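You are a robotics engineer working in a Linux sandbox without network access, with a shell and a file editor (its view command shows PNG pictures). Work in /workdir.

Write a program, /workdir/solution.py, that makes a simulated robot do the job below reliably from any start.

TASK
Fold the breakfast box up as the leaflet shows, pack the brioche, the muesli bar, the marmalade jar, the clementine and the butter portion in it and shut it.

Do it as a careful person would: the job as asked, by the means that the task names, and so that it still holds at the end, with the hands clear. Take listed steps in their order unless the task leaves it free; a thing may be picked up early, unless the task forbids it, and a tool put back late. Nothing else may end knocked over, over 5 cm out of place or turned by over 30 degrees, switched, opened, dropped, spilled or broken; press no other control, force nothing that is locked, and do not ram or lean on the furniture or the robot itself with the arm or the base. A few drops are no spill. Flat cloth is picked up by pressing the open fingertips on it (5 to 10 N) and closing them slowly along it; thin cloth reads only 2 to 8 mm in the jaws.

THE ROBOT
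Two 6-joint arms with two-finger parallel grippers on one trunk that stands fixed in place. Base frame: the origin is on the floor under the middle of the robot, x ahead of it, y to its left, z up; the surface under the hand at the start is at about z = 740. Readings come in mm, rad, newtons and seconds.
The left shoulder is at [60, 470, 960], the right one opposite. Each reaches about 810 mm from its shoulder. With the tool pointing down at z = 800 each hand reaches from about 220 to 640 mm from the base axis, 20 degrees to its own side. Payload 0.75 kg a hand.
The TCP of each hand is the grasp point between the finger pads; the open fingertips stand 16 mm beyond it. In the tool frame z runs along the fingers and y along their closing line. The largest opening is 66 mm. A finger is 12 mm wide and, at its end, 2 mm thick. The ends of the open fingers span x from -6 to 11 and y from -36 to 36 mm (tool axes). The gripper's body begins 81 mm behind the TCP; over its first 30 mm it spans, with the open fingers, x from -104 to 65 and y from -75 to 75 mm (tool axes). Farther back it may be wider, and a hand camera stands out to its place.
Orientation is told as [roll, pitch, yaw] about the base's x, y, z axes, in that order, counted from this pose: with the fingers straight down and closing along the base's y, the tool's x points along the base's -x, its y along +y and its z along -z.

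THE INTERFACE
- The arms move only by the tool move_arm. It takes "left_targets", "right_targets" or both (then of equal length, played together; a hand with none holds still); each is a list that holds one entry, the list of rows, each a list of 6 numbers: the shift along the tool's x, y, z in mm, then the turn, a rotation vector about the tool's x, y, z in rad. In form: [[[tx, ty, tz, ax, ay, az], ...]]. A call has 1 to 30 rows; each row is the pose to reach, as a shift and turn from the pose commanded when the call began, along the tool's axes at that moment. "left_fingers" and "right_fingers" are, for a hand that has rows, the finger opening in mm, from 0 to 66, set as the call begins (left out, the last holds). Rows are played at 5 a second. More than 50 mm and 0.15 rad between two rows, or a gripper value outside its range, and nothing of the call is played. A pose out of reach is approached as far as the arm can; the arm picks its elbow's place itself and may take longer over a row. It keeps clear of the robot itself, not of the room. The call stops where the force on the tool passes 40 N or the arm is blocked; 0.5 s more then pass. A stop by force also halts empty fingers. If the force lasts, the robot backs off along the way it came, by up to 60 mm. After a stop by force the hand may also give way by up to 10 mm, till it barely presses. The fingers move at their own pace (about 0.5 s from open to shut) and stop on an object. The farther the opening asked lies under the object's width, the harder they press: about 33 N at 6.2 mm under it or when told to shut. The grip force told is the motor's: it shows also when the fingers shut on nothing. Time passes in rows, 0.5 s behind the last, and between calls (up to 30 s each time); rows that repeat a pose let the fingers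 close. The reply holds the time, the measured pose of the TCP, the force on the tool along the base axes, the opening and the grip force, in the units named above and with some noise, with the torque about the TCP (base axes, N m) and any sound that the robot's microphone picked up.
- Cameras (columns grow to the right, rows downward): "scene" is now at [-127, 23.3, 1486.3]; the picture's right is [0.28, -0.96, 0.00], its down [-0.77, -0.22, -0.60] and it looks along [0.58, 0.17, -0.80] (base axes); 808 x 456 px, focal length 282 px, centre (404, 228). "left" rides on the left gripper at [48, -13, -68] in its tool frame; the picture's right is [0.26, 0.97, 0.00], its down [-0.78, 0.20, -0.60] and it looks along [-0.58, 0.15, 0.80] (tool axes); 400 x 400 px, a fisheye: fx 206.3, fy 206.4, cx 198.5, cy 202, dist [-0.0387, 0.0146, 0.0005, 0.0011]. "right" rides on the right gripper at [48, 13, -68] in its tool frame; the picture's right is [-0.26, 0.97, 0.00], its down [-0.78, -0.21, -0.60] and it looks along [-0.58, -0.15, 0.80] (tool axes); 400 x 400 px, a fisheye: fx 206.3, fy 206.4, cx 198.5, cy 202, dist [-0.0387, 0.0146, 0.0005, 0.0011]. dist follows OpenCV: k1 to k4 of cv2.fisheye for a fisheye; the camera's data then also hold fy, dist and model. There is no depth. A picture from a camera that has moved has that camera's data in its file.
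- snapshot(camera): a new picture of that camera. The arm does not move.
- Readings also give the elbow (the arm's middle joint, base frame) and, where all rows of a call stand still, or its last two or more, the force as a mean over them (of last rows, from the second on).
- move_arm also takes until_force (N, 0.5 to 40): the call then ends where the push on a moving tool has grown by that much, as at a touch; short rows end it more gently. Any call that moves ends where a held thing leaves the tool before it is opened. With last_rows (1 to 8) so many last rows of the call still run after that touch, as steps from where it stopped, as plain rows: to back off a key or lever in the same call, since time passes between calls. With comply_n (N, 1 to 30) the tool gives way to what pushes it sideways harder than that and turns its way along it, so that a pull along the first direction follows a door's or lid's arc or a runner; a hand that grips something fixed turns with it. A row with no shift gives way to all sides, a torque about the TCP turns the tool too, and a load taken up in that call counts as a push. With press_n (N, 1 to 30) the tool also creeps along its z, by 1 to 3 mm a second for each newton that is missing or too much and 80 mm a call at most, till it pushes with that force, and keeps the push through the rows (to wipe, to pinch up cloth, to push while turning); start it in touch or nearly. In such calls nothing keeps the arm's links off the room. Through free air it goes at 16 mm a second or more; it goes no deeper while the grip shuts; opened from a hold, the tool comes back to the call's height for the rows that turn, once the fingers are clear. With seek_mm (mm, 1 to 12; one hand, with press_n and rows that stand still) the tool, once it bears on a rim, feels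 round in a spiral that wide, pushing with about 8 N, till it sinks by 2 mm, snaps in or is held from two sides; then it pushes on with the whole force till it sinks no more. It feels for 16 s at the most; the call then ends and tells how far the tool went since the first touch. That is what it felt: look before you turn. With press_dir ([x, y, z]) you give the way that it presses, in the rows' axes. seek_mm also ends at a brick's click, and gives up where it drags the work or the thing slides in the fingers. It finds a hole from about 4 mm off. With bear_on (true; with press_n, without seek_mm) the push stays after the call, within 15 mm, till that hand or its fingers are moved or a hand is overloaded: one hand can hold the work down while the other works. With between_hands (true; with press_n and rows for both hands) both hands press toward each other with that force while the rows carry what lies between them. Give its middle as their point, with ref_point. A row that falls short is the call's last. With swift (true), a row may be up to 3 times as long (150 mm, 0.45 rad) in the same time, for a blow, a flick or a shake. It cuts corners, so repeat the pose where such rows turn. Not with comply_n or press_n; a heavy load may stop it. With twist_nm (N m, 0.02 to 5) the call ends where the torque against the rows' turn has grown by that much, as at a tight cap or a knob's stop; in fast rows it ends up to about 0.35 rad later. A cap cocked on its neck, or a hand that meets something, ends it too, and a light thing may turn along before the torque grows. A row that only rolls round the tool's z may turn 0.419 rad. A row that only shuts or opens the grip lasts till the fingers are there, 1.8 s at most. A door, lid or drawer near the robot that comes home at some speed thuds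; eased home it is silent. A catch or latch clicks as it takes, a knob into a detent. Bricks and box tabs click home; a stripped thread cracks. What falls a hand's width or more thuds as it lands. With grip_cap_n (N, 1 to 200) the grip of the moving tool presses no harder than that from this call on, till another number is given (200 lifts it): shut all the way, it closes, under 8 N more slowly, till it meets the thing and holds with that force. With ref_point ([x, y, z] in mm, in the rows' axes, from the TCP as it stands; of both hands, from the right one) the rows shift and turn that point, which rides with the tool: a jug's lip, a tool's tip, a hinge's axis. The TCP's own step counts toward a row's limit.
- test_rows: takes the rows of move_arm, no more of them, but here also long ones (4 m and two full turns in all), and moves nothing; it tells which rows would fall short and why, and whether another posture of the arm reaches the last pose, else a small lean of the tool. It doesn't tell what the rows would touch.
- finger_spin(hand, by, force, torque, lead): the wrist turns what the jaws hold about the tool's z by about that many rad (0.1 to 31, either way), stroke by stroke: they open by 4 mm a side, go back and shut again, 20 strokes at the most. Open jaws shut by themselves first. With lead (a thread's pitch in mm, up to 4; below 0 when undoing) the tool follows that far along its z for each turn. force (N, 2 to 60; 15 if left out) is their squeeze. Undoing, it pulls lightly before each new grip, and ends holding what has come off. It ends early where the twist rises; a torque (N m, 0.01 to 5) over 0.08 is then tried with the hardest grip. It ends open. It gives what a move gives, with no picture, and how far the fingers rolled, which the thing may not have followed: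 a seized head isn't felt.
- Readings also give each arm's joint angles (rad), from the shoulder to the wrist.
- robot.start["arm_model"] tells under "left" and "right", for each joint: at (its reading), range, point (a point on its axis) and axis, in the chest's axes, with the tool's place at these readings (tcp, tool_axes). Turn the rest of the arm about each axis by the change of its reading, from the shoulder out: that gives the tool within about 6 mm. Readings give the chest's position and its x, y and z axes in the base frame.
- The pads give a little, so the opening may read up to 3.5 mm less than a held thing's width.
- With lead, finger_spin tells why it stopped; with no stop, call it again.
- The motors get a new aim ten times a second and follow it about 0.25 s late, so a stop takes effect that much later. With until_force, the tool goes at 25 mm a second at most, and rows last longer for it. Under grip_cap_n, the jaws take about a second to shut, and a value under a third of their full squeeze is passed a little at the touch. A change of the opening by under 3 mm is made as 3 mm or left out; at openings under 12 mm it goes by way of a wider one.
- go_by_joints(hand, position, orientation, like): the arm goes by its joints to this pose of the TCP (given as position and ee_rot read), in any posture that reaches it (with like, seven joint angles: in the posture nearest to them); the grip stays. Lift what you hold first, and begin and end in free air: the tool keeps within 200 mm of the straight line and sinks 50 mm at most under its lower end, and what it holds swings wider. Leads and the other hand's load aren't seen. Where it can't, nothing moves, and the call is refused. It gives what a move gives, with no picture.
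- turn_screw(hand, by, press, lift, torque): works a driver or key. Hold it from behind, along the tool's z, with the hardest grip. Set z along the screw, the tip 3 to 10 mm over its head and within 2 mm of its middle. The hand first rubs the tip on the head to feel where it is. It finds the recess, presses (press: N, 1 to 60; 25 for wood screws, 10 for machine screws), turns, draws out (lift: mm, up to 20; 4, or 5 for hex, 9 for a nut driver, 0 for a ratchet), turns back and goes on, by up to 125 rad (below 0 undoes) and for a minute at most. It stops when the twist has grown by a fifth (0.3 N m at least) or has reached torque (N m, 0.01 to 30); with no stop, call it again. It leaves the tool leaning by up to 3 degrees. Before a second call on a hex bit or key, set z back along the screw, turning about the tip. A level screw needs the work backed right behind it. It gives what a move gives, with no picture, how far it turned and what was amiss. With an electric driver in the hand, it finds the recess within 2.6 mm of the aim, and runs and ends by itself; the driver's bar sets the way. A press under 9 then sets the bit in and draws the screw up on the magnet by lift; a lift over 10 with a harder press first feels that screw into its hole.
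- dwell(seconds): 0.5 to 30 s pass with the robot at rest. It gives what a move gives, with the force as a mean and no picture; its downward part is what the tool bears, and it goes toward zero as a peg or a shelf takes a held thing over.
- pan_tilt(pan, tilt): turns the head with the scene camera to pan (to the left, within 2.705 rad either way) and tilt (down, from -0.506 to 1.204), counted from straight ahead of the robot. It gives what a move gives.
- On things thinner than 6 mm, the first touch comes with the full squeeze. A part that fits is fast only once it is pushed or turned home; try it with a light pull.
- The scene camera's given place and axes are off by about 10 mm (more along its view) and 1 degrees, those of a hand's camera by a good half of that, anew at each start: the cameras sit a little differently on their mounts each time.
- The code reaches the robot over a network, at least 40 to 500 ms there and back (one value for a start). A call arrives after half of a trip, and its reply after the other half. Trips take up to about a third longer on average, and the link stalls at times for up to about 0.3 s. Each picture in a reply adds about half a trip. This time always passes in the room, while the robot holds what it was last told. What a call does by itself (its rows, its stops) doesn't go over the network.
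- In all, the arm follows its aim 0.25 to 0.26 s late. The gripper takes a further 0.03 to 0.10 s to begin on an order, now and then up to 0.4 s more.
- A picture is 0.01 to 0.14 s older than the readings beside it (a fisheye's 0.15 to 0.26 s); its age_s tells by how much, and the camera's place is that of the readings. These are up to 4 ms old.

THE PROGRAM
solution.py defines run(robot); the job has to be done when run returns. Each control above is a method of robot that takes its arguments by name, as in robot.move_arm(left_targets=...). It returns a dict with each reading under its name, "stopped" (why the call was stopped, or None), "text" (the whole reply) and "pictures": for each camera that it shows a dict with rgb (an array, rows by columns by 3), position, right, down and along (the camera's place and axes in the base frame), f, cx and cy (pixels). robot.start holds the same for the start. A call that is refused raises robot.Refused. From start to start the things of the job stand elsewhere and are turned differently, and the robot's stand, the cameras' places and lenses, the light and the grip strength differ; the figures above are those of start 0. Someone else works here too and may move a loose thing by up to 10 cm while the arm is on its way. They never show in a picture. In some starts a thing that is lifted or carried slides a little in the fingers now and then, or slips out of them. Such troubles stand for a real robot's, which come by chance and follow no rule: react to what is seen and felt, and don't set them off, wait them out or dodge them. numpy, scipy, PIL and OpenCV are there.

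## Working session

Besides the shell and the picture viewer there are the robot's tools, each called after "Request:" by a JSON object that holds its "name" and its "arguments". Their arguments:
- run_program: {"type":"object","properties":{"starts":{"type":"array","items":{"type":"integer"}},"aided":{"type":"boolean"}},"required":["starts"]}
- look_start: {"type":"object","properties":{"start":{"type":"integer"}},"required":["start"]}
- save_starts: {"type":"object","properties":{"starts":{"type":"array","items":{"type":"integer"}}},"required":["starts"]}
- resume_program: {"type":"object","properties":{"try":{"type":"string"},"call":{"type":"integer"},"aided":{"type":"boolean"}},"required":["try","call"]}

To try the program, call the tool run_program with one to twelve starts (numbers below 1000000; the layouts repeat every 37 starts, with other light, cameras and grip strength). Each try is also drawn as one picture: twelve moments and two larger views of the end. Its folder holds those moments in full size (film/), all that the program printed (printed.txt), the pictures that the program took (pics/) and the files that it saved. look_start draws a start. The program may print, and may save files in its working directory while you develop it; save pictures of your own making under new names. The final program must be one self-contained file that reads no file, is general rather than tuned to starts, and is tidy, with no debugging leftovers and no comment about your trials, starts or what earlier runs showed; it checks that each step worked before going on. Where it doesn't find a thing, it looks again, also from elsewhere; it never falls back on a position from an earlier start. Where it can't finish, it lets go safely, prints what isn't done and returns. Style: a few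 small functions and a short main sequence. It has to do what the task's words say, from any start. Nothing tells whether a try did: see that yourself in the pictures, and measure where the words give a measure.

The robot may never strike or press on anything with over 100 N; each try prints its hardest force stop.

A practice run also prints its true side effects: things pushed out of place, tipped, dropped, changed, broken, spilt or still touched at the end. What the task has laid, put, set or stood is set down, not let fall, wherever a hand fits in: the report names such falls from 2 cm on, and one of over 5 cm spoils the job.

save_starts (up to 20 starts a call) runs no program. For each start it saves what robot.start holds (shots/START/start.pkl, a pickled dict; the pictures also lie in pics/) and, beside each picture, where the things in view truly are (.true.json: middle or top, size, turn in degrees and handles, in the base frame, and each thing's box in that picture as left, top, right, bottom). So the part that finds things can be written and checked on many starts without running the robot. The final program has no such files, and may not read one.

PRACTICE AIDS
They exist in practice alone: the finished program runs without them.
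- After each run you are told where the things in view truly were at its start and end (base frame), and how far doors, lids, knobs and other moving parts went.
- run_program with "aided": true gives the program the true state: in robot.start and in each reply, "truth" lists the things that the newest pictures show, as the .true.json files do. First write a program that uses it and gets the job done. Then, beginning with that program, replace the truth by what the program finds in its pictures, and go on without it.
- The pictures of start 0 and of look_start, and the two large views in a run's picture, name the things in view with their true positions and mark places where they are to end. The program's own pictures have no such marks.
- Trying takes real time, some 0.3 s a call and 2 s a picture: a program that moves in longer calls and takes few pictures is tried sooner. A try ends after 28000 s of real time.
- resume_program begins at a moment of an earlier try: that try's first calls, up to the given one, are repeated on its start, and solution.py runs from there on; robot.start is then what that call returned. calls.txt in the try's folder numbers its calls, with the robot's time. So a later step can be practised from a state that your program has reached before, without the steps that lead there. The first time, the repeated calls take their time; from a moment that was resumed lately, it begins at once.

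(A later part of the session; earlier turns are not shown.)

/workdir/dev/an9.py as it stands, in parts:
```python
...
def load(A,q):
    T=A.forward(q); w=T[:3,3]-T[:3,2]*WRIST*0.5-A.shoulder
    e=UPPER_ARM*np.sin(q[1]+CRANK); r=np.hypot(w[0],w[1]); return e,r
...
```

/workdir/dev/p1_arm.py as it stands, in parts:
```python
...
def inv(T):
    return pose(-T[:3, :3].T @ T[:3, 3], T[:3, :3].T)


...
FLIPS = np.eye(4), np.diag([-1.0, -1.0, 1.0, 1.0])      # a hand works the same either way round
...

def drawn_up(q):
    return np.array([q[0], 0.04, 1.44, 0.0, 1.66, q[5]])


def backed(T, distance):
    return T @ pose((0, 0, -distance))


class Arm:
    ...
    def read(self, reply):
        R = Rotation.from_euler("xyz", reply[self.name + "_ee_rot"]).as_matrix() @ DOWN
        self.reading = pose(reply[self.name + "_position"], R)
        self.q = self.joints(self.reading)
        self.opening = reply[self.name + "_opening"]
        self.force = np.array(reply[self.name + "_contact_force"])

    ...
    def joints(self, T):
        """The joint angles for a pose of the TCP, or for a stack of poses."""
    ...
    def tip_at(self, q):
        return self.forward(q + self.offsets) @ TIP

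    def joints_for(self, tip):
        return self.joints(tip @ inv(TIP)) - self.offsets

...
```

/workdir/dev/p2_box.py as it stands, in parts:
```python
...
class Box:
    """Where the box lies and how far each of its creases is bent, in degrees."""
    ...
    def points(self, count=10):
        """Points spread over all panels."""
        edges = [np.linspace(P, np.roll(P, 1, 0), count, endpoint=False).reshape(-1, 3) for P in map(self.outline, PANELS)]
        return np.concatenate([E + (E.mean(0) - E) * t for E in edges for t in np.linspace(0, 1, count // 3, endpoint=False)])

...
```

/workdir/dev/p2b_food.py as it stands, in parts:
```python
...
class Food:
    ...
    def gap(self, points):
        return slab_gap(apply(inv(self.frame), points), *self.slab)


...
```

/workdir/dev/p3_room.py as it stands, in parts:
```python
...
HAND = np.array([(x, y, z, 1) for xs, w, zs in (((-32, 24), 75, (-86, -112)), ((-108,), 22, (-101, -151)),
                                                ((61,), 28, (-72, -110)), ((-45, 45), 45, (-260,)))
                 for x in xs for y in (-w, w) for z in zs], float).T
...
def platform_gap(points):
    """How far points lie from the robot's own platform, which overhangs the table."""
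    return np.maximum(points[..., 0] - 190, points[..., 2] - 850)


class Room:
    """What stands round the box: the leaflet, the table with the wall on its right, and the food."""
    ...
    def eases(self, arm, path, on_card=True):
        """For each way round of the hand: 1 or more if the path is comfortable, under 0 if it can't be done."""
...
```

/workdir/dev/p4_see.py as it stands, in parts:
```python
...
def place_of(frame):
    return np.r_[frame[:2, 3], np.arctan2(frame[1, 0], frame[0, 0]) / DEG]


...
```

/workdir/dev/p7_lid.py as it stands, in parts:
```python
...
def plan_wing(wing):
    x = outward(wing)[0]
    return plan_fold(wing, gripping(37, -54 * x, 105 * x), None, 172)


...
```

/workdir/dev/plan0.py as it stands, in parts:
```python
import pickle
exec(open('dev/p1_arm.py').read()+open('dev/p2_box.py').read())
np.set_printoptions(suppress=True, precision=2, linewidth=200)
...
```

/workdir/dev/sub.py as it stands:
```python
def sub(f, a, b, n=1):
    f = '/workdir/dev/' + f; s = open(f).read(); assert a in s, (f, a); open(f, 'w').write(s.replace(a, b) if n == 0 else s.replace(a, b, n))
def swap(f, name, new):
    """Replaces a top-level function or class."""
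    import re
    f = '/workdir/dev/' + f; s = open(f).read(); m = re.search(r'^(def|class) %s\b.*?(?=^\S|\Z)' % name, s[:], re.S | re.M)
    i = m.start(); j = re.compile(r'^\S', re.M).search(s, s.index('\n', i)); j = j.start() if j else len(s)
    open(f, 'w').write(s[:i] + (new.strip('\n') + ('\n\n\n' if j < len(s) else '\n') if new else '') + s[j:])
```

```bash
cd /workdir; cat dev/p7b_pack.py; cat dev/p4_see.py
```

```text
# ---------------------------------------------------------------- packing

FINGER = ((0, 2, -6, 6), (-12, 7, -10, 8), (-24, 12, -15, 10), (-39, 19, -21, 12), (-55, 24, -26, 14))   # z, thickness, x from, to


def grasps(food, skew=False):
    """Hands that grip a food, in its frame, the widths that they grip and how awkward they are."""
    yaws = range(0, 180, 15) if food.round else (0, 90) if food.slab[0] < 50 else (0,)
    ways = grid(yaws, range(-48, 49, 6), [0] if food.round else (-14, -7, 0, 7, 14), [0], [0])
    if skew and not food.round:
        ways = grid(yaws, range(-48, 49, 12), (-14, 0, 14), (-17, 0, 17), np.array([-0.3, 0, 0.3]) * (food.slab[0] - 30))
    yaw, pitch, roll, askew, shift = ways.T
    widths = np.where(yaw == 90, *food.slab[:2])
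    heights = np.maximum(food.grip_height, 3 + (widths / 2 + 6) * np.abs(roll) * DEG)
    turns = Rotation.from_euler("ZYX", np.c_[yaw + askew, pitch, roll] * DEG).as_matrix()
    hands = np.array([pose((x, 0, z + 8), R @ DOWN) for x, z, R in zip(shift, heights, turns)])
    return backed(hands, -8), widths, np.abs(ways[:, 1:]) @ (1 / 150, 1 / 50, 1 / 150, 1 / 250)


def tray_gap(box, points):
    """How far points lie outside the space between the walls, with the back wall still leaning out."""
    return slab_gap(apply(inv(box.frame), points) + (0, 12, 0), 200, 200, np.inf, 2)


def handling(job, arm, food, frames, hands, widths, awkwardness):
    """How well an arm can hold a food at each of these frames, for each way round of the hand and each grasp."""
    poses, others = frames[:, None] @ hands, [other for other in job.room.food if other is not food]
    fingers = np.array([[(x, s * (width / 2 + 4 + y), z, 1) for z, thickness, *xs in FINGER for x in xs
                         for y in (0, thickness) for s in (-1, 1)] + list(HAND.T) for width in widths])
    scores = []
    for flip, ease in zip(FLIPS, job.room.eases(arm, np.stack([raised(poses, 40), poses], -3), False)):
        points = fingers @ np.swapaxes((poses @ flip)[..., :3, :], -1, -2)
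        gap = tray_gap(job.box, points)
        gap = np.maximum(np.where(tray_gap(job.box, poses[..., None, :3, 3]) < 0, -gap, gap - 10), points[..., 2] - TABLE - 62)
        gap = np.minimum(gap, nearest(others, points)).min(-1)
        scores.append(np.minimum(np.minimum(ease * 1.5, 1 - awkwardness), 0.6 + 0.4 * np.tanh(gap / 8) - awkwardness / 2))
    return np.array(scores)


def best_transfer(job, food, arms, targets, skew=False):
    """The best way to take a food to one of these frames: score, arm, grasp, width and frame."""
    hands, widths, _ = ways = grasps(food, skew)
    scores = np.array([handling(job, arm, food, np.array([food.frame, *targets]), *ways) for arm in arms])
    scores = np.minimum(scores[:, :, :1], scores[:, :, 1:]) + 0.1 * (scores[:, :, :1] + scores[:, :, 1:])
    arm, flip, target, grasp = best = np.unravel_index(scores.argmax(), scores.shape)
    return scores[best], arms[arm], hands[grasp] @ FLIPS[flip], widths[grasp], targets[target]


def slots(job, food):
    x, y, angle = food.slot
    return [job.box.frame @ pose((x, y, CARD), rz((angle + a) * DEG)) for a in range(0, 360, 30 if food.round else 180)]


def plan_stopover(job, food, arms, taken, onward):
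    """Like best_transfer: to a place on the table, clear of these points, where the onward arm can take it again."""
    places = grid(range(280, 541, 20), range(-120, 301, 20), range(0, 360, 30))
    outline = spread(places, grid(*(np.linspace(-side / 2, side / 2, 4) for side in food.slab[:2]), [5]))
    x, y, _ = np.moveaxis(apply(inv(job.room.table), outline), -1, 0)
    clear = KDTree(taken[:, :2]).query(outline[..., :2], distance_upper_bound=150)[0].clip(0, 150)
    others = nearest([other for other in job.room.food if other is not food], outline)
    gap = np.min([clear - 10, others, x - 10, TABLE_SIZE[1] - 15 - y, job.room.gap(outline)], (0, 2))
    upright = np.array([pose(UP * food.grip_height, DOWN)]), [food.slab[1]], 0
    reach = {arm: handling(job, arm, food, lying(places), *upright).max((0, 2)) for arm in {*arms, onward}}
    plans = []
    for arm in arms:
        worth = np.min([reach[arm] + 0.3, reach[onward], gap / 15], 0) + (gap + clear.min(1)) / 1500 - 10 * (gap < 2)
        targets = list(lying(places)[np.argsort(worth)[-24:]])
        plain = best_transfer(job, food, [arm], targets)
        plans.append(plain if plain[0] > 0.3 else best_transfer(job, food, [arm], targets[::2], True))
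    return max(plans, key=lambda plan: plan[0])


def plan_packing(job, food, arms):
    """Like best_transfer: to the box if that can be done, which adds 2 to the score, else to a stopover."""
    direct = best_transfer(job, food, arms, slots(job, food))
    if direct[0] > (0.1 if food.fetched else 0.55):
        return direct[0] + 2, *direct[1:]
    return plan_stopover(job, food, arms, job.box.points(), job.body.right)


def swivel(job, food):
    """Pushes one end of a food that no hand can grip, so that it comes to point at the nearer shoulder."""
    body, (length, width, *_) = job.body, food.slab
    arm = min(body.arms, key=lambda arm: np.linalg.norm(food.frame[:3, 3] - arm.shoulder))
    x, y, _ = np.sign(apply(inv(food.frame), arm.shoulder))
    pushes = [np.array([reaching(arm, apply(food.frame, (end * x * length * 0.3, -end * y * (width / 2 + d), 9)), tilt) @ flip
                        for d in (28, -20)]) for end in (1, -1) for tilt in (20, 35, 48) for flip in FLIPS]
    eases = np.minimum(job.room.eases(arm, np.array(pushes), False)[0], 0.6)
    if eases.max() < 0:
        return
    start, end = pushes[eases.argmax()]
    body.travel(arm, raised(start, 60), 0)
    body.move(arm, [start, end, blend(end, start, 0.2), raised(blend(end, start, 0.2), 70)], 8)
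    body.retire(arm)


def carry(job, arm, food, start, end):
    """Carries a gripped food, no higher than it has to go. Tells whether it is still in the fingers."""
    line, others = np.linspace(start[:3, 3], end[:3, 3], 16), [other for other in job.room.food if other is not food]
    reach = food.slab[0] / 2 + 30
    height = 75 if tray_gap(job.box, line).min() < reach else 50 if nearest(others, line).min() < reach else 15
    turns = [arm.tip_at(q)[:3, :3] for q in np.linspace(*(arm.joints_for(raised(T, height)) for T in (start, end)), 16)]
    way = [pose(p + UP * height, R) for p, R in zip(line, turns)]
    held, before = arm.opening - 12, job.box.frame
    if not job.body.move(arm, way, 12, free=True, holding=True):
        return False
    if tray_gap(job.box, line[-1]) < 0:
        job.look(arm)
        end = job.box.frame @ inv(before) @ end
    return job.body.move(arm, [raised(end, height), raised(end, 6), end], 6, holding=True) and arm.opening > held


def close_in(job, food, arm, planner):
    """Brings a hand over a food till its camera sees it there. Tells whether it does."""
    height, others = 80, [other for other in job.room.food if other is not food]
    for _ in range(4):
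        expected = food.frame[:3, 3]
        job.body.travel(arm, raised(food.frame @ planner(job, food, [arm])[2], height), 66)
        if not job.seek(food, job.view(arm), others, expected[:2], 120):
            height += 35
        elif np.linalg.norm(food.frame[:3, 3] - expected) < 25:
            return True
    return False


def transfer(job, food, arm, planner):
    """Takes a food to where the planner wants it. Gives the plan's score, or 0 if the food didn't get there."""
    body = job.body
    if not close_in(job, food, arm, planner):
        return 0
    score, _, hand, width, target = planner(job, food, [arm]); print(food.name, arm.name, '%.2f' % score, place_of(food.frame).round(), place_of(target).round(), 'tilt %.0f' % (np.arccos(-hand[2, 2]) / DEG))
    if score < 0.05:
        return 0
    start, end = food.frame @ hand, target @ hand
    body.play({arm: arm.swing([arm.joints_for(raised(start, 70))])}, {arm: min(66, width + 18)}, True)
    body.move(arm, [raised(start, 12), start], 6)
    body.grip(arm, 0, food.squeeze, 10); fp(job, 'grip', arm, food)
    arrived = arm.opening > width - 18 and carry(job, arm, food, start, raised(end @ inv(start) @ arm.tip, 1.5))
    if arrived:
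        food.frame = target
    food.fell_in = not arrived and tray_gap(job.box, arm.tip[:3, 3]) < 15
    fp(job, 'set', arm, food)
    body.move(arm, [arm.aim] * 3 + [raised(arm.aim, 80)], 8, min(66, arm.opening + 10), grip_cap_n=200)
    return score * arrived


def clear_way(job, taken):
    """Sets aside the food that lies where the box or the hands are about to go, at these points."""
    body, planner = job.body, partial(plan_stopover, taken=taken, onward=job.body.left)
    for _ in range(8):
        foods = [food for food in job.room.loose if nearest([food], taken).min() < 8]
        plans = {food: planner(job, food, body.arms) for food in foods}
        food = max(plans, key=lambda food: plans[food][0], default=None)
        if food is None or plans[food][0] < 0.1:
            return
        arm = plans[food][1]
        body.retire(body.left if arm is body.right else body.right)
        transfer(job, food, arm, planner)
        body.retire(arm)
        job.locate_food([job.view()])


def plan_corners(box):
    return np.array([box.frame @ pose((x, y, 10), rz(45 * DEG) @ DOWN) for x, y in ((60, -50), (60, 50), (-40, 50), (-60, 190))])


def pack(job):
    body = job.body
    place_box(job, [(body.right, plan_corners)], FRONT_HANDLES)
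    body.retire(body.right)
    for _ in range(24):
        job.box = track(job.box, [job.view()], {})
        plans = {food: plan_packing(job, food, body.arms) for food in job.locate_food(job.overviews())}
        for food in job.room.loose:
            food.packed = food.fell_in and food not in plans
        if not plans:
            break
        food = max(plans, key=lambda food: plans[food][0] - food.misses - tray_gap(job.box, food.frame[:3, 3]) / 1000)
        score, arm, *_ = plans[food]
        if score < 0.1:
            swivel(job, food)
        else:
            score = transfer(job, food, arm, plan_packing)
            food.fetched, food.packed = food.fetched or score > 0, score > 2
            body.retire(arm)
        food.misses += score < 0.1
    if job.room.loose:
        raise Trouble("not packed: " + ", ".join(food.name for food in job.room.loose))


# ---------------------------------------------------------------- seeing

MOUNTS = {name: pose((47.8, 13.3 * s, -68), Rotation.from_matrix(
    [[-0.256 * s, -0.776, -0.5765], [0.967, -0.205 * s, -0.153 * s], [0, -0.5965, 0.8027]]).as_matrix())
    for name, s in (("left", -1), ("right", 1))}
FINGER_EDGES = (((8.8, 3.4, 13.7), (16.1, 18.9, -22.8), 14), ((-21.5, 5.5, -39.6), (-2.7, 0.4, 12.0), 18),
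                ((2.8, 0.0, 16.0), (7.0, 0.1, 16.1), 3))


class View:
    """A picture and the pose of its camera."""

    def __init__(self, picture, frame=None):
        self.lens, self.frame, self.distant = picture, frame, "dist" not in picture
        if frame is None:
            axes = np.transpose([picture["right"], picture["down"], picture["along"]])
            self.frame = pose(picture["position"], Rotation.from_matrix(axes).as_matrix())
        self.rgb = cv2.GaussianBlur(np.asarray(picture["rgb"], np.float32), (0, 0), 0.7)
        self.tone = np.log(self.rgb + 12)
        self.brown = self.tone[..., 0] - self.tone[..., 2]

    def project(self, points, frame=None):
        frame, lens = self.frame if frame is None else frame, self.lens
        c = (points - frame[:3, 3]) @ frame[:3, :3]
        scale = 1 / np.maximum(c[..., 2], 1)
        if "dist" in lens:
            r = np.hypot(c[..., 0], c[..., 1]) + 1e-9
            angle = np.arctan2(r, c[..., 2])
            scale = angle * np.polyval([*lens["dist"][::-1], 1], angle ** 2) / r
        return c[..., :2] * scale[..., None] * (lens["f"], lens.get("fy", lens["f"])) + (lens["cx"], lens["cy"])

    def profiles(self, points, outs, reach, frame=None):
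        """Lines of pixels across edges, a quarter pixel apart: their places, their colours and their directions."""
        at = self.project(points, frame)
        normals = unit(self.project(points + outs, frame) - at)
        pixels = at[:, None] + normals[:, None] * np.arange(-reach - 2, reach + 2.1, 0.25)[:, None]
        return pixels, sample(self.rgb, pixels), normals


def sample(image, pixels):
    """The values of an image at an array of pixels; 0 outside it."""
    flat = pixels.reshape(-1, 2).astype(np.float32)
    block = np.resize(flat, (len(flat) // 4096 + 1, 4096, 2))
    values = cv2.remap(image, block, None, cv2.INTER_LINEAR)
    return values.reshape(-1, *image.shape[2:])[:len(flat)].reshape(pixels.shape[:-1] + image.shape[2:])


def grid(*axes):
    return np.stack(np.meshgrid(*axes, indexing="ij"), -1).reshape(-1, len(axes)).astype(float)


def lying(places):
    """Frames on the table for places given as x, y and degrees."""
    x, y, a = np.moveaxis(np.asarray(places, float), -1, 0)
    c, s, o = np.cos(a * DEG), np.sin(a * DEG), 0 * a
    return np.moveaxis([[c, -s, o, x], [s, c, o, y], [o, o, o + 1, o + TABLE], [o, o, o, o + 1]], (0, 1), (-2, -1))


def place_of(frame):
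    return np.r_[frame[:2, 3], np.arctan2(frame[1, 0], frame[0, 0]) / DEG]


def spread(places, points):
    frames = lying(places)
    return points @ np.swapaxes(frames[:, :3, :3], 1, 2) + frames[:, None, :3, 3]


def search(score, middle, span, step, rounds=3):
    """The parameters with the best score, on ever finer grids."""
    middle, span, step = (np.array(v, float) for v in (middle, span, step))
    for _ in range(rounds):
        trials = middle + grid(*(np.arange(-n, n + 1) for n in np.round(span / step))) * step
        scores = np.concatenate([score(part) for part in np.array_split(trials, len(trials) // 2000 + 1)])
        middle, span, step = trials[scores.argmax()], np.minimum(span, step), step / 3
    return middle, scores.max()


def strongest(strength, pixels, least):
    """For each profile the pixel of its strongest edge, and whether that is a clear one."""
    best, most = strength.argmax(1), strength.max(1)
    near = np.abs(np.arange(strength.shape[1]) - best[:, None]) < 8
    weights = near * np.maximum(strength - 0.7 * most[:, None], 1e-6)
    found = (pixels[:, 8:-8] * weights[..., None]).sum(1) / weights.sum(1, keepdims=True)
    return found, (most > least) & (best > 1) & (best < strength.shape[1] - 2)


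def finger_points(opening):
    """Points on the fingers' edges in the tool's axes, and the directions of these edges."""
    lines = [(np.linspace(a, b, n) + (0, opening / 2, 0))[::s] * (1, s, 1) for s in (-1, 1) for a, b, n in FINGER_EDGES]
    return np.concatenate(lines), np.concatenate([unit(np.gradient(line, axis=0)) for line in lines])


def match_fingers(view, mount, opening, reach):
    points, along = finger_points(opening)
    pixels, colours, normals = view.profiles(points, unit(np.cross(along, points - mount[:3, 3])), reach, mount)
    grey = colours.mean(-1)
    found, clear = strongest((grey[:, 16:] - grey[:, :-16]) * (grey[:, :-16] < 110), pixels, 15)
    return points[clear], found[clear], normals[clear]


def rim_points():
    """Points along the edges of all panels: the panel's number, the point, the way out of the panel, the edge's way."""
    rows = []
    for number, (*_, outline) in enumerate(PANELS.values()):
        corners = np.c_[outline, np.full(len(outline), CARD / 2)]
        for a, b in zip(corners, np.roll(corners, 1, 0)):
            out, n = np.cross(unit(b - a), UP), int(np.linalg.norm(b - a) / 5)
            out *= np.sign(out @ (a - corners.mean(0)))
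            rows += [(number, a + (b - a) * t, out, unit(b - a)) for t in (np.arange(n) + 0.5) / max(n, 1)]
    return [np.array(column) for column in zip(*rows)]


RIM_PANEL, RIM_POINT, RIM_OUT, RIM_ALONG = rim_points()
HULLS = [ConvexHull(outline).equations for *_, outline in PANELS.values()]


def carried(frames, vectors, shift=1):
    return np.einsum("nij,nj->ni", frames[:, :3, :3], vectors) + shift * frames[:, :3, 3]


def first_hit(frames, eye, points):
    """How far along each line of sight the first panel is met, the point being at 1."""
    nearest = np.full(len(points), np.inf)
    for frame, hull in zip(frames, HULLS):
        start, rays = apply(inv(frame), eye), (points - eye) @ frame[:3, :3]
        for z in (0.3, CARD - 0.3):
            t = (z - start[2]) / (rays[:, 2] + 1e-9)
            inside = ((start[:2] + rays[:, :2] * t[:, None]) @ hull[:, :2].T + hull[:, 2]).max(1) < 0
            nearest = np.where(inside & (t > 0), np.minimum(nearest, t), nearest)
    return nearest


def contours(box, view):
    """The box's edges as a view shows them: panels, places in these, places, ways out, and which have no card behind."""
    frames, eye = box.frames(), view.frame[:3, 3]
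    own = frames[RIM_PANEL]
    outs = unit(np.cross(carried(own, RIM_POINT) - eye, carried(own, RIM_ALONG, 0)))
    outs *= np.sign((outs * carried(own, RIM_OUT, 0)).sum(1, keepdims=True))
    local = RIM_POINT + UP * CARD / 2 * np.sign((outs * own[:, :3, 2]).sum(1, keepdims=True))
    points = carried(own, local)
    distance = np.linalg.norm(points - eye, axis=1, keepdims=True)
    beside = np.concatenate([points + outs * d for d in (0.5, 4.5, 4.5 + 2 * distance / view.lens["f"])])
    depth = (first_hit(frames, eye, beside).reshape(3, -1).min(0) - 1) * distance[:, 0]
    free = depth > 20
    return RIM_PANEL[free], local[free], points[free], outs[free], np.isinf(depth[free])


def match_card(view, box, reach):
    """Finds the box's edges within so many pixels of where they should be; also gives the panels of those it misses."""
    panels, local, points, outs, outermost = contours(box, view)
    pixels, colours, normals = view.profiles(points, outs, reach)
    total, blue = colours.sum(-1), colours[..., 2]
    brown = (colours[..., 0] - blue) / (total + 10)
    fitting = np.where(outermost[:, None], brown[:, :-16] - brown[:, 16:] > 0.06, np.minimum(brown[:, :-16], brown[:, 16:]) > 0.11)
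    found, clear = strongest((blue[:, 12:-4] - blue[:, 4:-12]) * fitting * (total[:, 16:] > 120), pixels, 6)
    hidden = ((total < 230) & (brown < 0.11)).any(1)
    return panels[clear], local[clear], found[clear], normals[clear], panels[~clear & ~hidden & outermost]


def misfit(view, frame, points, found, normals):
    return ((view.project(points, frame) - found) * normals).sum(1)


def solve(errors, x, spreads, scale):
    """Robust least squares in pixels; each parameter is expected within its spread of 0."""
    for _ in range(4):
        r = errors(x)
        J = np.array([(errors(x + d) - r) * 100 for d in np.eye(len(x)) / 100]).T
        weights = 1 / (scale ** 2 + r ** 2)
        x = x - np.linalg.solve(J.T * weights @ J + np.diag(spreads ** -2.0), J.T * weights @ r + x / spreads ** 2)
    return x


def find_blank(view):
    """The frame of the flat blank in a view of the whole table, and how well it stands out."""
    *_, points, outs, _ = contours(Box(np.eye(4)), View(view.lens, pose((0, 0, 800))))
    brown = cv2.GaussianBlur(view.brown, (0, 0), 2)

    def score(places):
        inner, outer = (sample(brown, view.project(spread(places, (points + d * outs)[::6]))) for d in (-14, 14))
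        return np.clip(inner - outer, -0.3, 0.3).mean(1)
    place, best = search(score, (430, -120, 0), (250, 450, 78), (22, 22, 6))
    return lying(place), best


def find_leaflet(view):
    """The frame at the foot of the leaflet, from its ten brown drawings."""
    def on_sheet(*rows):
        return np.array([(s * 0.5, y, s * 0.866) for s, ys in rows for y in ys])
    columns = (-154, -51, 51, 154)
    drawings = on_sheet((50, (-120, -102, -84, 84, 102, 120)), (146, columns), (233, columns))
    gaps = on_sheet((50, (-185, -20, 20, 185)), (100, columns), (192, columns), (280, columns))
    brown = cv2.GaussianBlur(view.brown, (0, 0), 2)

    def score(places):
        inner, outer = (sample(brown, view.project(spread(places, points))) for points in (drawings, gaps))
        paper = np.median(outer, 1, keepdims=True)
        return np.minimum(inner - paper, 0.4).mean(1) - np.abs(outer - paper).mean(1)
    return lying(search(score, (700, -150, 0), (250, 600, 30), (20, 20, 6))[0])


def find_table(view):
    """The frame at the near right corner of the table."""
    depth, width = TABLE_SIZE
    sides = [((150, width, 0), (depth - 30, width, 0), (0, 1, 0)), ((150, 0, 0), (depth - 30, 0, 0), (0, -1, 0)),
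             ((depth, 30, 0), (depth, width - 30, 0), (1.5, 0, 0))]
    tone = cv2.GaussianBlur(view.tone, (0, 0), 1.5)

    def score(places):
        inner, outer = (sample(tone, view.project(spread(places, np.concatenate(
            [np.linspace(a, b, 16) + d * np.array(out) for a, b, out in sides])))) for d in (-14, 10))
        return np.sqrt(np.minimum(np.abs(inner - outer).max(-1), 0.4)).mean(1)
    return lying(search(score, (200, -850, 0), (170, 350, 16), (17, 14, 2))[0])


def find_mount(arm, shots):
    """Roughly how far a hand's camera sits off its place, from the fingers in its pictures."""
    def score(shifts):
        total, mount = 0, MOUNTS[arm.name]
        for view, _, opening in shots:
            points, along = finger_points(opening)
            outs = unit(np.cross(along, points - mount[:3, 3]))
            inner, outer = (sample(view.tone, view.project(points + d * outs - shifts[:, None], mount)) for d in (-1, 1))
            total = total + np.clip((outer - inner).mean(-1), -0.5, 0.6).mean(1)
        return total
    return search(score, (0, 0, 0), (15, 15, 15), (1.5, 1.5, 1.5), 2)[0]


def calibrate(scene, blank, shots):
    """Fits the blank, the head camera and each arm's joint offsets and camera to the outlines of card and fingers."""
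    given = scene.frame

    def adopt(x):
        scene.frame = given @ nudge(x[3:9])
        for arm, part in zip(shots, x[9:].reshape(-1, 12)):
            arm.offsets, mount = part[:6] / 200, MOUNTS[arm.name]
            arm.mount = pose(mount[:3, 3] + part[6:9], nudge(part[6:])[:3, :3] @ mount[:3, :3])
            for view, q, _ in shots[arm]:
                view.frame = arm.forward(q + arm.offsets) @ arm.mount
        return Box(lying(place_of(blank) + x[:3]))

    def errors(x):
        frame = adopt(x).frame
        return np.concatenate([misfit(view, None, apply(frame, local), *rest) for view, (_, local, *rest, _) in cards] +
                              [misfit(view, arm.mount, *match) for arm, view, match in fingers])

    views = [scene] + [shot[0] for arm in shots for shot in shots[arm]]
    x = np.concatenate([np.zeros(9)] + [np.r_[np.zeros(6), find_mount(arm, shots[arm]), 0, 0, 0] for arm in shots])
    spreads = np.array([20, 20, 2, 10, 10, 15, 3, 3, 3] + [4, 3, 3, 9, 9, 9, 5, 5, 5, 1.5, 1.5, 1.5] * len(shots))
    for reach in (45, 35, 25, 16, 10, 6, 4, 3, 3):
        box = adopt(x)
        cards = [(view, match_card(view, box, min(reach, 8) if view is scene else reach)) for view in views]
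        fingers = [(arm, view, match_fingers(view, arm.mount, opening, min(reach - 1, 6)))
                   for arm in shots for view, _, opening in shots[arm]]
        x = solve(errors, x, spreads, reach / 6)
    return adopt(x)


def shift_box(box, views, span):
    """The box moved, within this span, to where its outline stands out best."""
    rims = []
    for view in views:
        *_, points, outs, outermost = contours(box, view)
        rims.append([apply(inv(box.frame), (points + d * outs)[outermost][::5]) for d in (-7, 7)])

    def score(places):
        total = 0
        for view, rim in zip(views, rims):
            inner, outer = (view.project(spread(places, points)) for points in rim)
            step = np.clip(sample(view.brown, inner) - sample(view.brown, outer), -0.3, 0.3)
            total = total + (step * (sample(view.rgb[..., 2], outer) > 70)).sum(1)
        return total
    return Box(lying(search(score, place_of(box.frame), (span, span, span / 4), (9, 9, 3), 2)[0]), box.angles)


def fit_box(box, views, doubts, reaches):
    """Fits the box's place and its doubtful creases (degrees) to its edges, sought within these reaches (mm)."""
    def model(x):
        return Box(lying(place_of(box.frame) + x[:3]), box.angles).folded({n: box.angles[n] + d for n, d in zip(doubts, x[6:])})

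    def errors(x):
        frames = model(x).frames()
        return np.concatenate([misfit(view, pose(x[3:6] * view.distant) @ view.frame, carried(frames[panels], local), found, normals)
                               / (1 + view.distant) for view, (panels, local, found, normals, _) in zip(views, matches)])

    x = np.zeros(6 + len(doubts))
    for reach in reaches:
        matches = [match_card(view, model(x), max(3, reach * (0.35 if view.distant else 1.3))) for view in views]
        x = solve(errors, x, np.array([20, 20, 5, 1, 1, 1, *doubts.values()], float), max(0.5, reach / 6))
    return model(x)


def support(box, views):
    """For each panel, how many points of its edges are seen in their place and how many are not."""
    seen, missed, frames = np.zeros(len(PANELS)), np.zeros(len(PANELS)), box.frames()
    for view in views:
        panels, local, found, normals, others = match_card(view, box, 3)
        close = np.exp(-(misfit(view, None, carried(frames[panels], local), found, normals) / 3) ** 2)
        np.add.at(seen, panels, close)
        np.add.at(missed, others, 1)
    return seen, missed


def likeliest(boxes, views):
    """The first of these boxes, unless another fits the views clearly better."""
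    return max(boxes, key=lambda box: np.subtract(*support(box, views)).sum() + 4 * (box is boxes[0]))


def track(box, views, ranges):
    """The box as a hand's and the head's views show it; ranges name creases that may be anywhere between two angles."""
    fits = []
    for span in (0, 54, 135):
        fits.append(fit_box(shift_box(box, views[-1:], span), views[-1:], {}, (12, 6, 3)))
        seen, missed = support(fits[-1], views[-1:])
        if seen.sum() > max(150, 6 * missed.sum()):
            break
    box, doubts = likeliest(fits, views), {name: 1 for name in ("far", "near", "back") if box.angles[name] > 10}
    for name, (low, high) in ranges.items():
        box = likeliest([box] + [box.folded({name: angle}) for angle in np.arange(low, high, 4)], views)
        if low <= box.angles[name] <= high:
            doubts[name] = 10
    return fit_box(box, views, doubts, (6, 3, 2))


def track_lid(box, view):
    """The box as the head sees it when its lid may be shut, ajar or sprung open."""
    box = fit_box(box.folded({"back": 88, "lid": 92, "flap": 82}), [view], {}, (12, 6, 3))
    lids = [(88, 76)] + [(back, lid) for back in range(30, 64, 3) for lid in range(28, 64, 3)]
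    return likeliest([box] + [box.folded({"back": back, "lid": lid}) for back, lid in lids], [view])


def likeness(view, colours):
    """How much each pixel looks like one of these colours, from 0 to 1."""
    table = sample(view.tone, view.project(grid(range(220, 700, 12), range(-200, 400, 12), [TABLE])))
    red, green, blue = np.moveaxis(view.tone - np.median(table[table[:, 2] >= np.sort(table[:, 2])[-50] - 0.2], 0), -1, 0)
    ratios = ((red - green) + 1j * (green - blue))[..., None] / np.array(colours)
    alike = np.interp(np.abs(ratios), (0.3, 0.7, 1.5, 2.6), (0, 1, 1, 0)) * np.exp(-(ratios.imag * np.abs(colours) / 0.11) ** 2)
    return (alike * (ratios.real > 0)).max(-1).astype(np.float32) * (view.rgb.max(-1) > 60)


def find_food(food, view, vacant, middle, span):
    """The frame at which a food shows best in a vacant part of the table, and how well it does, from 0 to 1."""
    patches = []
    for slab, colours in food.patches:
        points = grid(*(np.linspace(-1, 1, 5 + side // 5) * (side / 2 + 9) for side in slab[:2]), [0])
        weights = np.clip(-slab_gap(points, *slab) / 4, -1, 1)
        patches.append((likeness(view, colours), points + UP * slab[2], weights / weights[weights > 0].sum()))

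    def score(places):
        fits = [sample(image, view.project(spread(places, points))) @ weights for image, points, weights in patches]
        return np.maximum(fits, 0).prod(0) ** (1 / len(fits)) * vacant(lying(places)[:, :3, 3])
    place, best = search(score, (*middle, 0), (span, span, 0 if food.round else 90), (13, 13, 20), 4)
    return lying(place), best
```

```bash
cd /workdir; cat > /tmp/t.py <<'E'
import glob
def du(q, lim): return np.array([max(q[0], lim), 0.04, 1.44, 0.0, 1.66, q[5]])
FULL = np.concatenate([HAND.T, [(0,-33,0,1),(0,33,0,1)]]).T
for run in sorted(glob.glob('runs/122_*') + glob.glob('runs/119_*')):
    d = pickle.load(open(run + '/log.pkl', 'rb')); room = Room(*d['room']); room.food = []
    out = []
    for e in d['log']:
        arm = R if e['arm'] == 'right' else L; cal = d['cal'][arm is R]; arm.offsets = cal[0]
        q = arm.joints(e['views'][0][1] @ inv(cal[1])) - cal[0]
        if q[0] > -0.25: continue
        box = KDTree(Box(*e['got']).points(15))
        row = []
        for lim in (-9, -0.25):
            P = np.array([(arm.tip_at(qq) @ FULL).T[:, :3] for qq in np.linspace(du(q, lim), q, 20)])
            row += [int(room.gap(P).min()), int(box.query(P.reshape(-1, 3))[0].min()), int(platform_gap(P).min())]
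        out.append((e['n'], e['arm'][0], round(q[0], 2), row))
    print(run, place_of(room.table).round(), len(out), 'wall', [min([o[3][i] for o in out] + [999]) for i in (0, 3)], 'box', [min([o[3][i] for o in out] + [999]) for i in (1, 4)], 'plat', [min([o[3][i] for o in out] + [999]) for i in (2, 5)], 'q0', min([o[2] for o in out] + [9]), 'dbox', min([o[3][4] - o[3][1] for o in out] + [999]))
E
python dev/off.py /tmp/t.py
```

```text
runs/119_start18 [  87. -886.   -3.] 0 wall [999, 999] box [999, 999] plat [999, 999] q0 9 dbox 999
runs/119_start27 [ 272. -813.    3.] 0 wall [999, 999] box [999, 999] plat [999, 999] q0 9 dbox 999
runs/119_start28 [ 217. -789.    1.] 3 wall [-20, 19] box [45, 30] plat [17, 17] q0 -0.72 dbox -18
runs/119_start29 [ 245. -866.    4.] 0 wall [999, 999] box [999, 999] plat [999, 999] q0 9 dbox 999
runs/119_start30 [ 136. -904.   -4.] 3 wall [110, 152] box [46, 34] plat [24, 24] q0 -0.76 dbox -17
runs/119_start31 [ 243. -729.    3.] 0 wall [999, 999] box [999, 999] plat [999, 999] q0 9 dbox 999
runs/119_start32 [ 268. -889.    6.] 3 wall [74, 90] box [46, 26] plat [18, 18] q0 -0.73 dbox -21
runs/119_start33 [ 257. -788.    5.] 3 wall [-18, 16] box [46, 36] plat [29, 29] q0 -0.73 dbox -10
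runs/119_start34 [ 260. -813.    4.] 3 wall [-3, 31] box [48, 34] plat [21, 21] q0 -0.78 dbox -19
runs/119_start35 [ 238. -822.    4.] 3 wall [6, 27] box [41, 38] plat [35, 35] q0 -0.76 dbox -6
runs/119_start36 [  172. -1009.    -4.] 0 wall [999, 999] box [999, 999] plat [999, 999] q0 9 dbox 999
runs/119_start7 [ 330. -862.    6.] 3 wall [63, 79] box [46, 31] plat [20, 20] q0 -0.73 dbox -19
runs/122_start37 [ 170. -852.   -0.] 3 wall [37, 89] box [45, 42] plat [17, 17] q0 -0.79 dbox -10
runs/122_start38 [ 304. -811.    6.] 3 wall [-8, 52] box [49, 38] plat [20, 20] q0 -0.81 dbox -17
runs/122_start41 [ 259. -802.    2.] 3 wall [-8, 36] box [47, 30] plat [15, 15] q0 -0.78 dbox -19
runs/122_start42 [ 151. -928.   -4.] 3 wall [29, 29] box [47, 34] plat [18, 18] q0 -0.78 dbox -19
runs/122_start43 [  66. -892.   -4.] 3 wall [36, 36] box [46, 45] plat [24, 24] q0 -0.82 dbox -2
runs/122_start45 [  98. -912.   -6.] 3 wall [66, 66] box [48, 33] plat [21, 21] q0 -0.76 dbox -19
runs/122_start48 [ 228. -764.    5.] 3 wall [-38, -32] box [46, 46] plat [82, 82] q0 -0.72 dbox -52
runs/122_start50 [ 132. -830.   -4.] 3 wall [35, 90] box [45, 35] plat [20, 20] q0 -0.77 dbox -15
runs/122_start51 [ 151. -926.   -2.] 3 wall [64, 63] box [44, 30] plat [27, 27] q0 -0.74 dbox -19
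runs/122_start53 [ 238. -727.    5.] 2 wall [-39, -34] box [240, 201] plat [204, 204] q0 -0.61 dbox -57
runs/122_start55 [  92. -890.   -3.] 3 wall [28, 28] box [44, 44] plat [28, 28] q0 -1.0 dbox 0
runs/122_start61 [ 328. -771.    7.] 3 wall [-44, 25] box [46, 34] plat [21, 21] q0 -0.78 dbox -14
```

```bash
cd /workdir; cat > /tmp/t.py <<'E'
def du(q, lim): return np.array([max(q[0], lim), 0.04, 1.44, 0.0, 1.66, q[5]])
FULL = np.concatenate([HAND.T, [(0,-33,0,1),(0,33,0,1)]]).T
for run in ('runs/122_start48', 'runs/122_start53', 'runs/122_start61', 'runs/122_start55'):
    d = pickle.load(open(run + '/log.pkl', 'rb')); room = Room(*d['room']); room.food = []; R.offsets = d['cal'][1][0]
    m = d['marks']; es = [e for e in d['log'] if m['fold_lid_edges']['n'] < e['n'] < m['pack']['n'] and e['arm'] == 'left']
    for e, plan in zip(es, (plan_wing('near wing'), plan_wing('far wing'), plan_flap)):
        box = Box(*e['got']); path = plan(box); T = backed(path[0] @ FLIPS[np.argmax(room.eases(R, path))], 60); q = R.joints_for(T)
        tree = KDTree(box.points(15)); print(run, e['n'], place_of(box.frame).round(), room.eases(R, path), q * 10)
        for lim in (-9, -0.4, -0.25):
            P = np.array([(R.tip_at(qq) @ FULL).T[:, :3] for qq in np.linspace(du(q, lim), q, 10)])
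            print('  ', lim, room.gap(P).min(1).round(), tree.query(P)[0].min(1).round())
E
python dev/off.py /tmp/t.py
```

```text
runs/122_start48 401 [ 468. -139.   -7.] [ 0.9 -3.3] [ -7.8   0.9  26.6  10.2  12.3 -13.8]
   -9 [-54. -47. -48. -42. -29. -10.  12.  30.  53.  79.] [294. 249. 205. 162. 124.  90.  65.  55.  61.  55.]
   -0.4 [63. 43. 28. 19. 17. 22. 36. 48. 60. 79.] [217. 179. 143. 111.  83.  63.  47.  45.  57.  55.]
   -0.25 [114.  87.  65.  48.  39.  37.  45.  56.  63.  79.] [195. 159. 126.  96.  70.  48.  34.  41.  55.  55.]
runs/122_start48 447 [ 453. -122.   -8.] [-3.2  0.9] [-3.3  9.5 10.3  8.9 17.7 26.3]
   -9 [82. 82. 73. 59. 47. 36. 28. 23. 19. 18.] [207. 182. 159. 136. 111.  85.  66.  59.  63.  55.]
   -0.4 [82. 82. 73. 59. 47. 36. 28. 23. 19. 18.] [207. 182. 159. 136. 111.  85.  66.  59.  63.  55.]
   -0.25 [107. 106.  95.  79.  64.  51.  40.  30.  23.  18.] [198. 175. 153. 128. 100.  76.  60.  56.  61.  55.]
runs/122_start48 470 [ 456. -115.   -8.] [ 1.2 -3.5] [ -7.    2.4  23.2  11.4  12.9 -11.9]
   -9 [-35. -28. -34. -34. -29. -18. -13.  -5.   7.  23.] [295. 254. 216. 180. 148. 120.  97.  78.  63.  49.]
   -0.4 [57. 44. 29. 18. 12. 12. 16. 13. 15. 23.] [232. 197. 166. 138. 115.  95.  78.  63.  53.  49.]
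   -0.25 [112.  88.  66.  48.  36.  30.  30.  23.  19.  23.] [209. 176. 148. 123.  98.  78.  63.  52.  47.  49.]
runs/122_start53 435 [ 440. -122.   -0.] [ 1.5 -3. ] [ -7.2   1.5  25.5   9.8  12.7 -12.7]
   -9 [-74. -69. -72. -69. -60. -45. -25.  -6.  11.  32.] [286. 243. 201. 161. 125.  94.  71.  62.  64.  55.]
   -0.4 [ 27.  11.  -4. -13. -17. -14.  -5.  11.  19.  32.] [221. 183. 148. 116.  89.  70.  55.  52.  60.  55.]
   -0.25 [80. 56. 34. 18.  7.  3.  6. 17. 22. 32.] [198. 162. 129. 100.  78.  55.  42.  47.  59.  55.]
runs/122_start53 481 [409. -82.  -1.] [-3.6  1.5] [-2.2  9.8  9.9  9.1 17.8 27.1]
   -9 [80. 83. 78. 66. 56. 47. 41. 36. 34. 34.] [209. 184. 160. 137. 112.  85.  65.  58.  62.  55.]
   -0.4 [80. 83. 78. 66. 56. 47. 41. 36. 34. 34.] [209. 184. 160. 137. 112.  85.  65.  58.  62.  55.]
   -0.25 [80. 83. 78. 66. 56. 47. 41. 36. 34. 34.] [209. 184. 160. 137. 112.  85.  65.  58.  62.  55.]
runs/122_start53 516 [396. -80.  -7.] [ 1.  -3.4] [ -7.5   1.3  25.3  11.4  12.7 -12.3]
   -9 [-82. -74. -77. -73. -63. -47. -33. -19.  -1.  21.] [328. 284. 241. 201. 165. 132. 104.  81.  63.  49.]
   -0.4 [ 25.  10.  -5. -15. -19. -15.  -5.  -1.   6.  21.] [251. 214. 180. 150. 123. 101.  83.  69.  58.  49.]
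   -0.25 [81. 55. 32. 15.  4.  1.  5.  7. 10. 21.] [223. 189. 158. 132. 109.  91.  75.  62.  54.  49.]
runs/122_start61 421 [ 468. -137.   -7.] [ 1.1 -3.3] [ -7.9   0.5  26.7  11.2  12.6 -12.7]
   -9 [-46. -30. -25. -19.  -6.  13.  35.  53.  76. 103.] [306. 257. 211. 166. 125.  90.  64.  55.  61.  55.]
   -0.4 [ 70.  66.  51.  41.  39.  45.  59.  71.  83. 103.] [220. 180. 143. 109.  80.  60.  51.  48.  58.  55.]
   -0.25 [123. 111.  87.  70.  61.  60.  68.  78.  86. 103.] [194. 157. 123.  93.  68.  51.  38.  44.  57.  55.]
runs/122_start61 455 [ 469. -119.   -7.] [-3.   1.3] [-3.3 10.1  8.7  9.9 18.5 28.1]
   -9 [87. 89. 90. 75. 61. 49. 40. 33. 28. 26.] [207. 181. 156. 131. 109.  87.  67.  59.  64.  55.]
   -0.4 [87. 89. 90. 75. 61. 49. 40. 33. 28. 26.] [207. 181. 156. 131. 109.  87.  67.  59.  64.  55.]
   -0.25 [118. 118. 117. 101.  84.  68.  55.  43.  33.  26.] [194. 170. 147. 126. 101.  76.  59.  56.  61.  55.]
runs/122_start61 478 [ 471. -115.   -8.] [ 2.6 -3.1] [ -6.7   2.   22.8  12.3  12.9 -10.3]
   -9 [-18.  -5.  -1.  -2.   3.  11.  14.  20.  30.  44.] [293. 251. 211. 174. 141. 113.  91.  73.  60.  49.]
   -0.4 [64. 68. 56. 45. 40. 40. 41. 37. 38. 44.] [230. 194. 161. 132. 108.  89.  75.  63.  53.  49.]
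   -0.25 [118. 114.  92.  75.  63.  57.  57.  46.  42.  44.] [202. 169. 140. 115.  95.  78.  62.  52.  47.  49.]
runs/122_start55 426 [ 348. -142.   14.] [ 1.2 -3.3] [ -7.6   2.7  23.1   7.   14.9 -12.9]
   -9 [ 97. 100.  93.  91.  93.  99. 108. 122. 139. 159.] [275. 238. 201. 167. 135. 108.  86.  73.  70.  55.]
   -0.4 [194. 180. 171. 165. 152. 144. 140. 141. 147. 159.] [207. 173. 142. 114.  91.  74.  65.  65.  65.  55.]
   -0.25 [186. 171. 162. 158. 160. 165. 154. 150. 151. 159.] [189. 157. 126.  99.  78.  64.  56.  58.  63.  55.]
runs/122_start55 460 [ 350. -142.   -7.] [-4.3  1.5] [-4.2  6.8 15.3  7.8 17.1 24.5]
   -9 [197. 170. 145. 123. 103.  85.  69.  55.  40.  28.] [205. 177. 151. 128. 108.  93.  82.  74.  70.  55.]
   -0.4 [196. 169. 144. 122. 102.  85.  69.  55.  40.  28.] [203. 175. 150. 127. 108.  93.  82.  73.  69.  55.]
   -0.25 [190. 164. 141. 120. 101.  84.  69.  54.  40.  28.] [188. 164. 142. 122. 104.  87.  75.  70.  63.  55.]
runs/122_start55 482 [ 350. -139.   -7.] [ 1.4 -3.2] [-10.1   0.9  24.7   8.8  14.4 -12.4]
   -9 [ 34.  46.  48.  51.  60.  73.  88. 101. 119. 140.] [330. 291. 252. 214. 178. 144. 113.  86.  64.  49.]
   -0.4 [195. 188. 168. 147. 133. 125. 126. 132. 132. 140.] [210. 181. 156. 132. 112.  93.  77.  65.  55.  49.]
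   -0.25 [186. 178. 176. 179. 156. 142. 136. 139. 136. 140.] [191. 163. 138. 117.  99.  84.  71.  61.  54.  49.]
```

```bash
cd /workdir; python - <<'E'
import sys; sys.path.insert(0,'dev')
from sub import sub
sub('dev/p1_arm.py', '''def drawn_up(q):
    return np.array([q[0], 0.04, 1.44, 0.0, 1.66, q[5]])''', '''def drawn_up(q):
    """The posture near these joint angles with the hand high over the table and clear of the wall."""
    return np.array([max(q[0], -0.3), 0.04, 1.44, 0.0, 1.66, q[5]])''')
E
grep -n -A3 "def drawn_up" dev/p1_arm.py; ./final; wc -l solution.py; python - <<'E'
import ast, re, collections
s = open('/workdir/solution.py').read(); t = ast.parse(s)
names = [n.name for n in ast.walk(t) if isinstance(n, (ast.FunctionDef, ast.ClassDef))] + [x.id for n in t.body if isinstance(n, ast.Assign) for x in ast.walk(n.targets[0]) if isinstance(x, ast.Name)]
print([n for n in names if len(re.findall(r'\b%s\b' % n, s)) < 2])
print([l for l in s.split('\n') if 'print(' in l or 'truth' in l or 'open(' in l])
print(max(map(len, s.split('\n'))), sum(len(l) > 120 for l in s.split('\n')))
import builtins, symtable
g = {}; exec(s, g)
def walk(tb):
    for sym in tb.get_symbols():
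        if sym.is_global() and sym.get_name() not in g and not hasattr(builtins, sym.get_name()): print('undefined', tb.get_name(), sym.get_name())
        if tb.get_type() == 'function' and sym.is_local() and not sym.is_referenced() and not any(sym.get_name() in [x.get_name() for x in c.get_symbols()] for c in tb.get_children()) and sym.get_name() not in '_.0': print('unused', tb.get_name(), sym.get_name())
    for c in tb.get_children(): walk(c)
walk(symtable.symtable(s, 'x', 'exec'))
E
```

```text
94:def drawn_up(q):
95-    return np.array([q[0], 0.04, 1.44, 0.0, 1.66, q[5]])
96-
97-
1706 solution.py
['run']
['            print("Trouble:", trouble)', '            print("Not done:", "; ".join(what for what, _ in STEPS[done:]))', '    print("The box is folded, packed and shut.")']
134 26
undefined top x
undefined top y
undefined top xs
undefined top w
undefined top zs
undefined top z
undefined top name
undefined top s
undefined top _
undefined top outline
undefined top heading
unused strain_for force
unused strain_for here
unused leg_steps self
unused leg_steps start
unused leg_steps end
unused leg_steps strain
unused leg_steps more
unused play count
unused frames self
unused outline z
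unused points count
unused best_frame turns
unused best_frame arm
unused swept hand
unused search score
unused finger_points opening
unused rim_points number
unused genexpr d
unused calibrate box
unused errors frame
unused shift_box points
unused shift_box outs
unused shift_box outermost
unused errors frames
unused turning box
unused turning name
unused turning hand
unused look_back rock
unused place_box way
unused place_box hand
unused place_box lift
unused place_box force
unused lambda box
unused plan_pin box
unused plan_plough box
unused lambda box
unused plan_tip_back crease
unused plan_tip_back hand
unused plan_shut box
unused plan_tuck box
unused handling food
unused handling width
unused best_transfer job
unused best_transfer ways
unused slots job
unused slots x
unused slots y
unused slots angle
unused plan_stopover upright
unused swivel length
unused swivel width
unused swivel x
unused swivel y
unused swivel tilt
unused swivel flip
unused plan_corners boxTraceback (most recent call last):
  File "<stdin>", line 3, in <module>
  File "/workdir/dev/sub.py", line 2, in sub
    f = '/workdir/dev/' + f; s = open(f).read(); assert a in s, (f, a); open(f, 'w').write(s.replace(a, b) if n == 0 else s.replace(a, b, n))
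                                 ~~~~^^^
FileNotFoundError: [Errno 2] No such file or directory: '/workdir/dev/dev/p1_arm.py'
```

```bash
cd /workdir; python - <<'E'
import sys; sys.path.insert(0,'dev')
from sub import sub
sub('p1_arm.py', '''def drawn_up(q):
    return np.array([q[0], 0.04, 1.44, 0.0, 1.66, q[5]])''', '''def drawn_up(q):
    """The posture near these joint angles with the hand high over the table and clear of the wall."""
    return np.array([max(q[0], -0.3), 0.04, 1.44, 0.0, 1.66, q[5]])''')
E
./final; grep -n -A3 "def drawn_up" solution.py; grep -n "; " solution.py | grep -v '"""' | head
```

```text
100:def drawn_up(q):
101-    """The posture near these joint angles with the hand high over the table and clear of the wall."""
102-    return np.array([max(q[0], -0.3), 0.04, 1.44, 0.0, 1.66, q[5]])
103-
4:hinged panels that is fitted to the pictures before each grip; the first pictures also calibrate arms and cameras.
1705:            print("Not done:", "; ".join(what for what, _ in STEPS[done:]))
```

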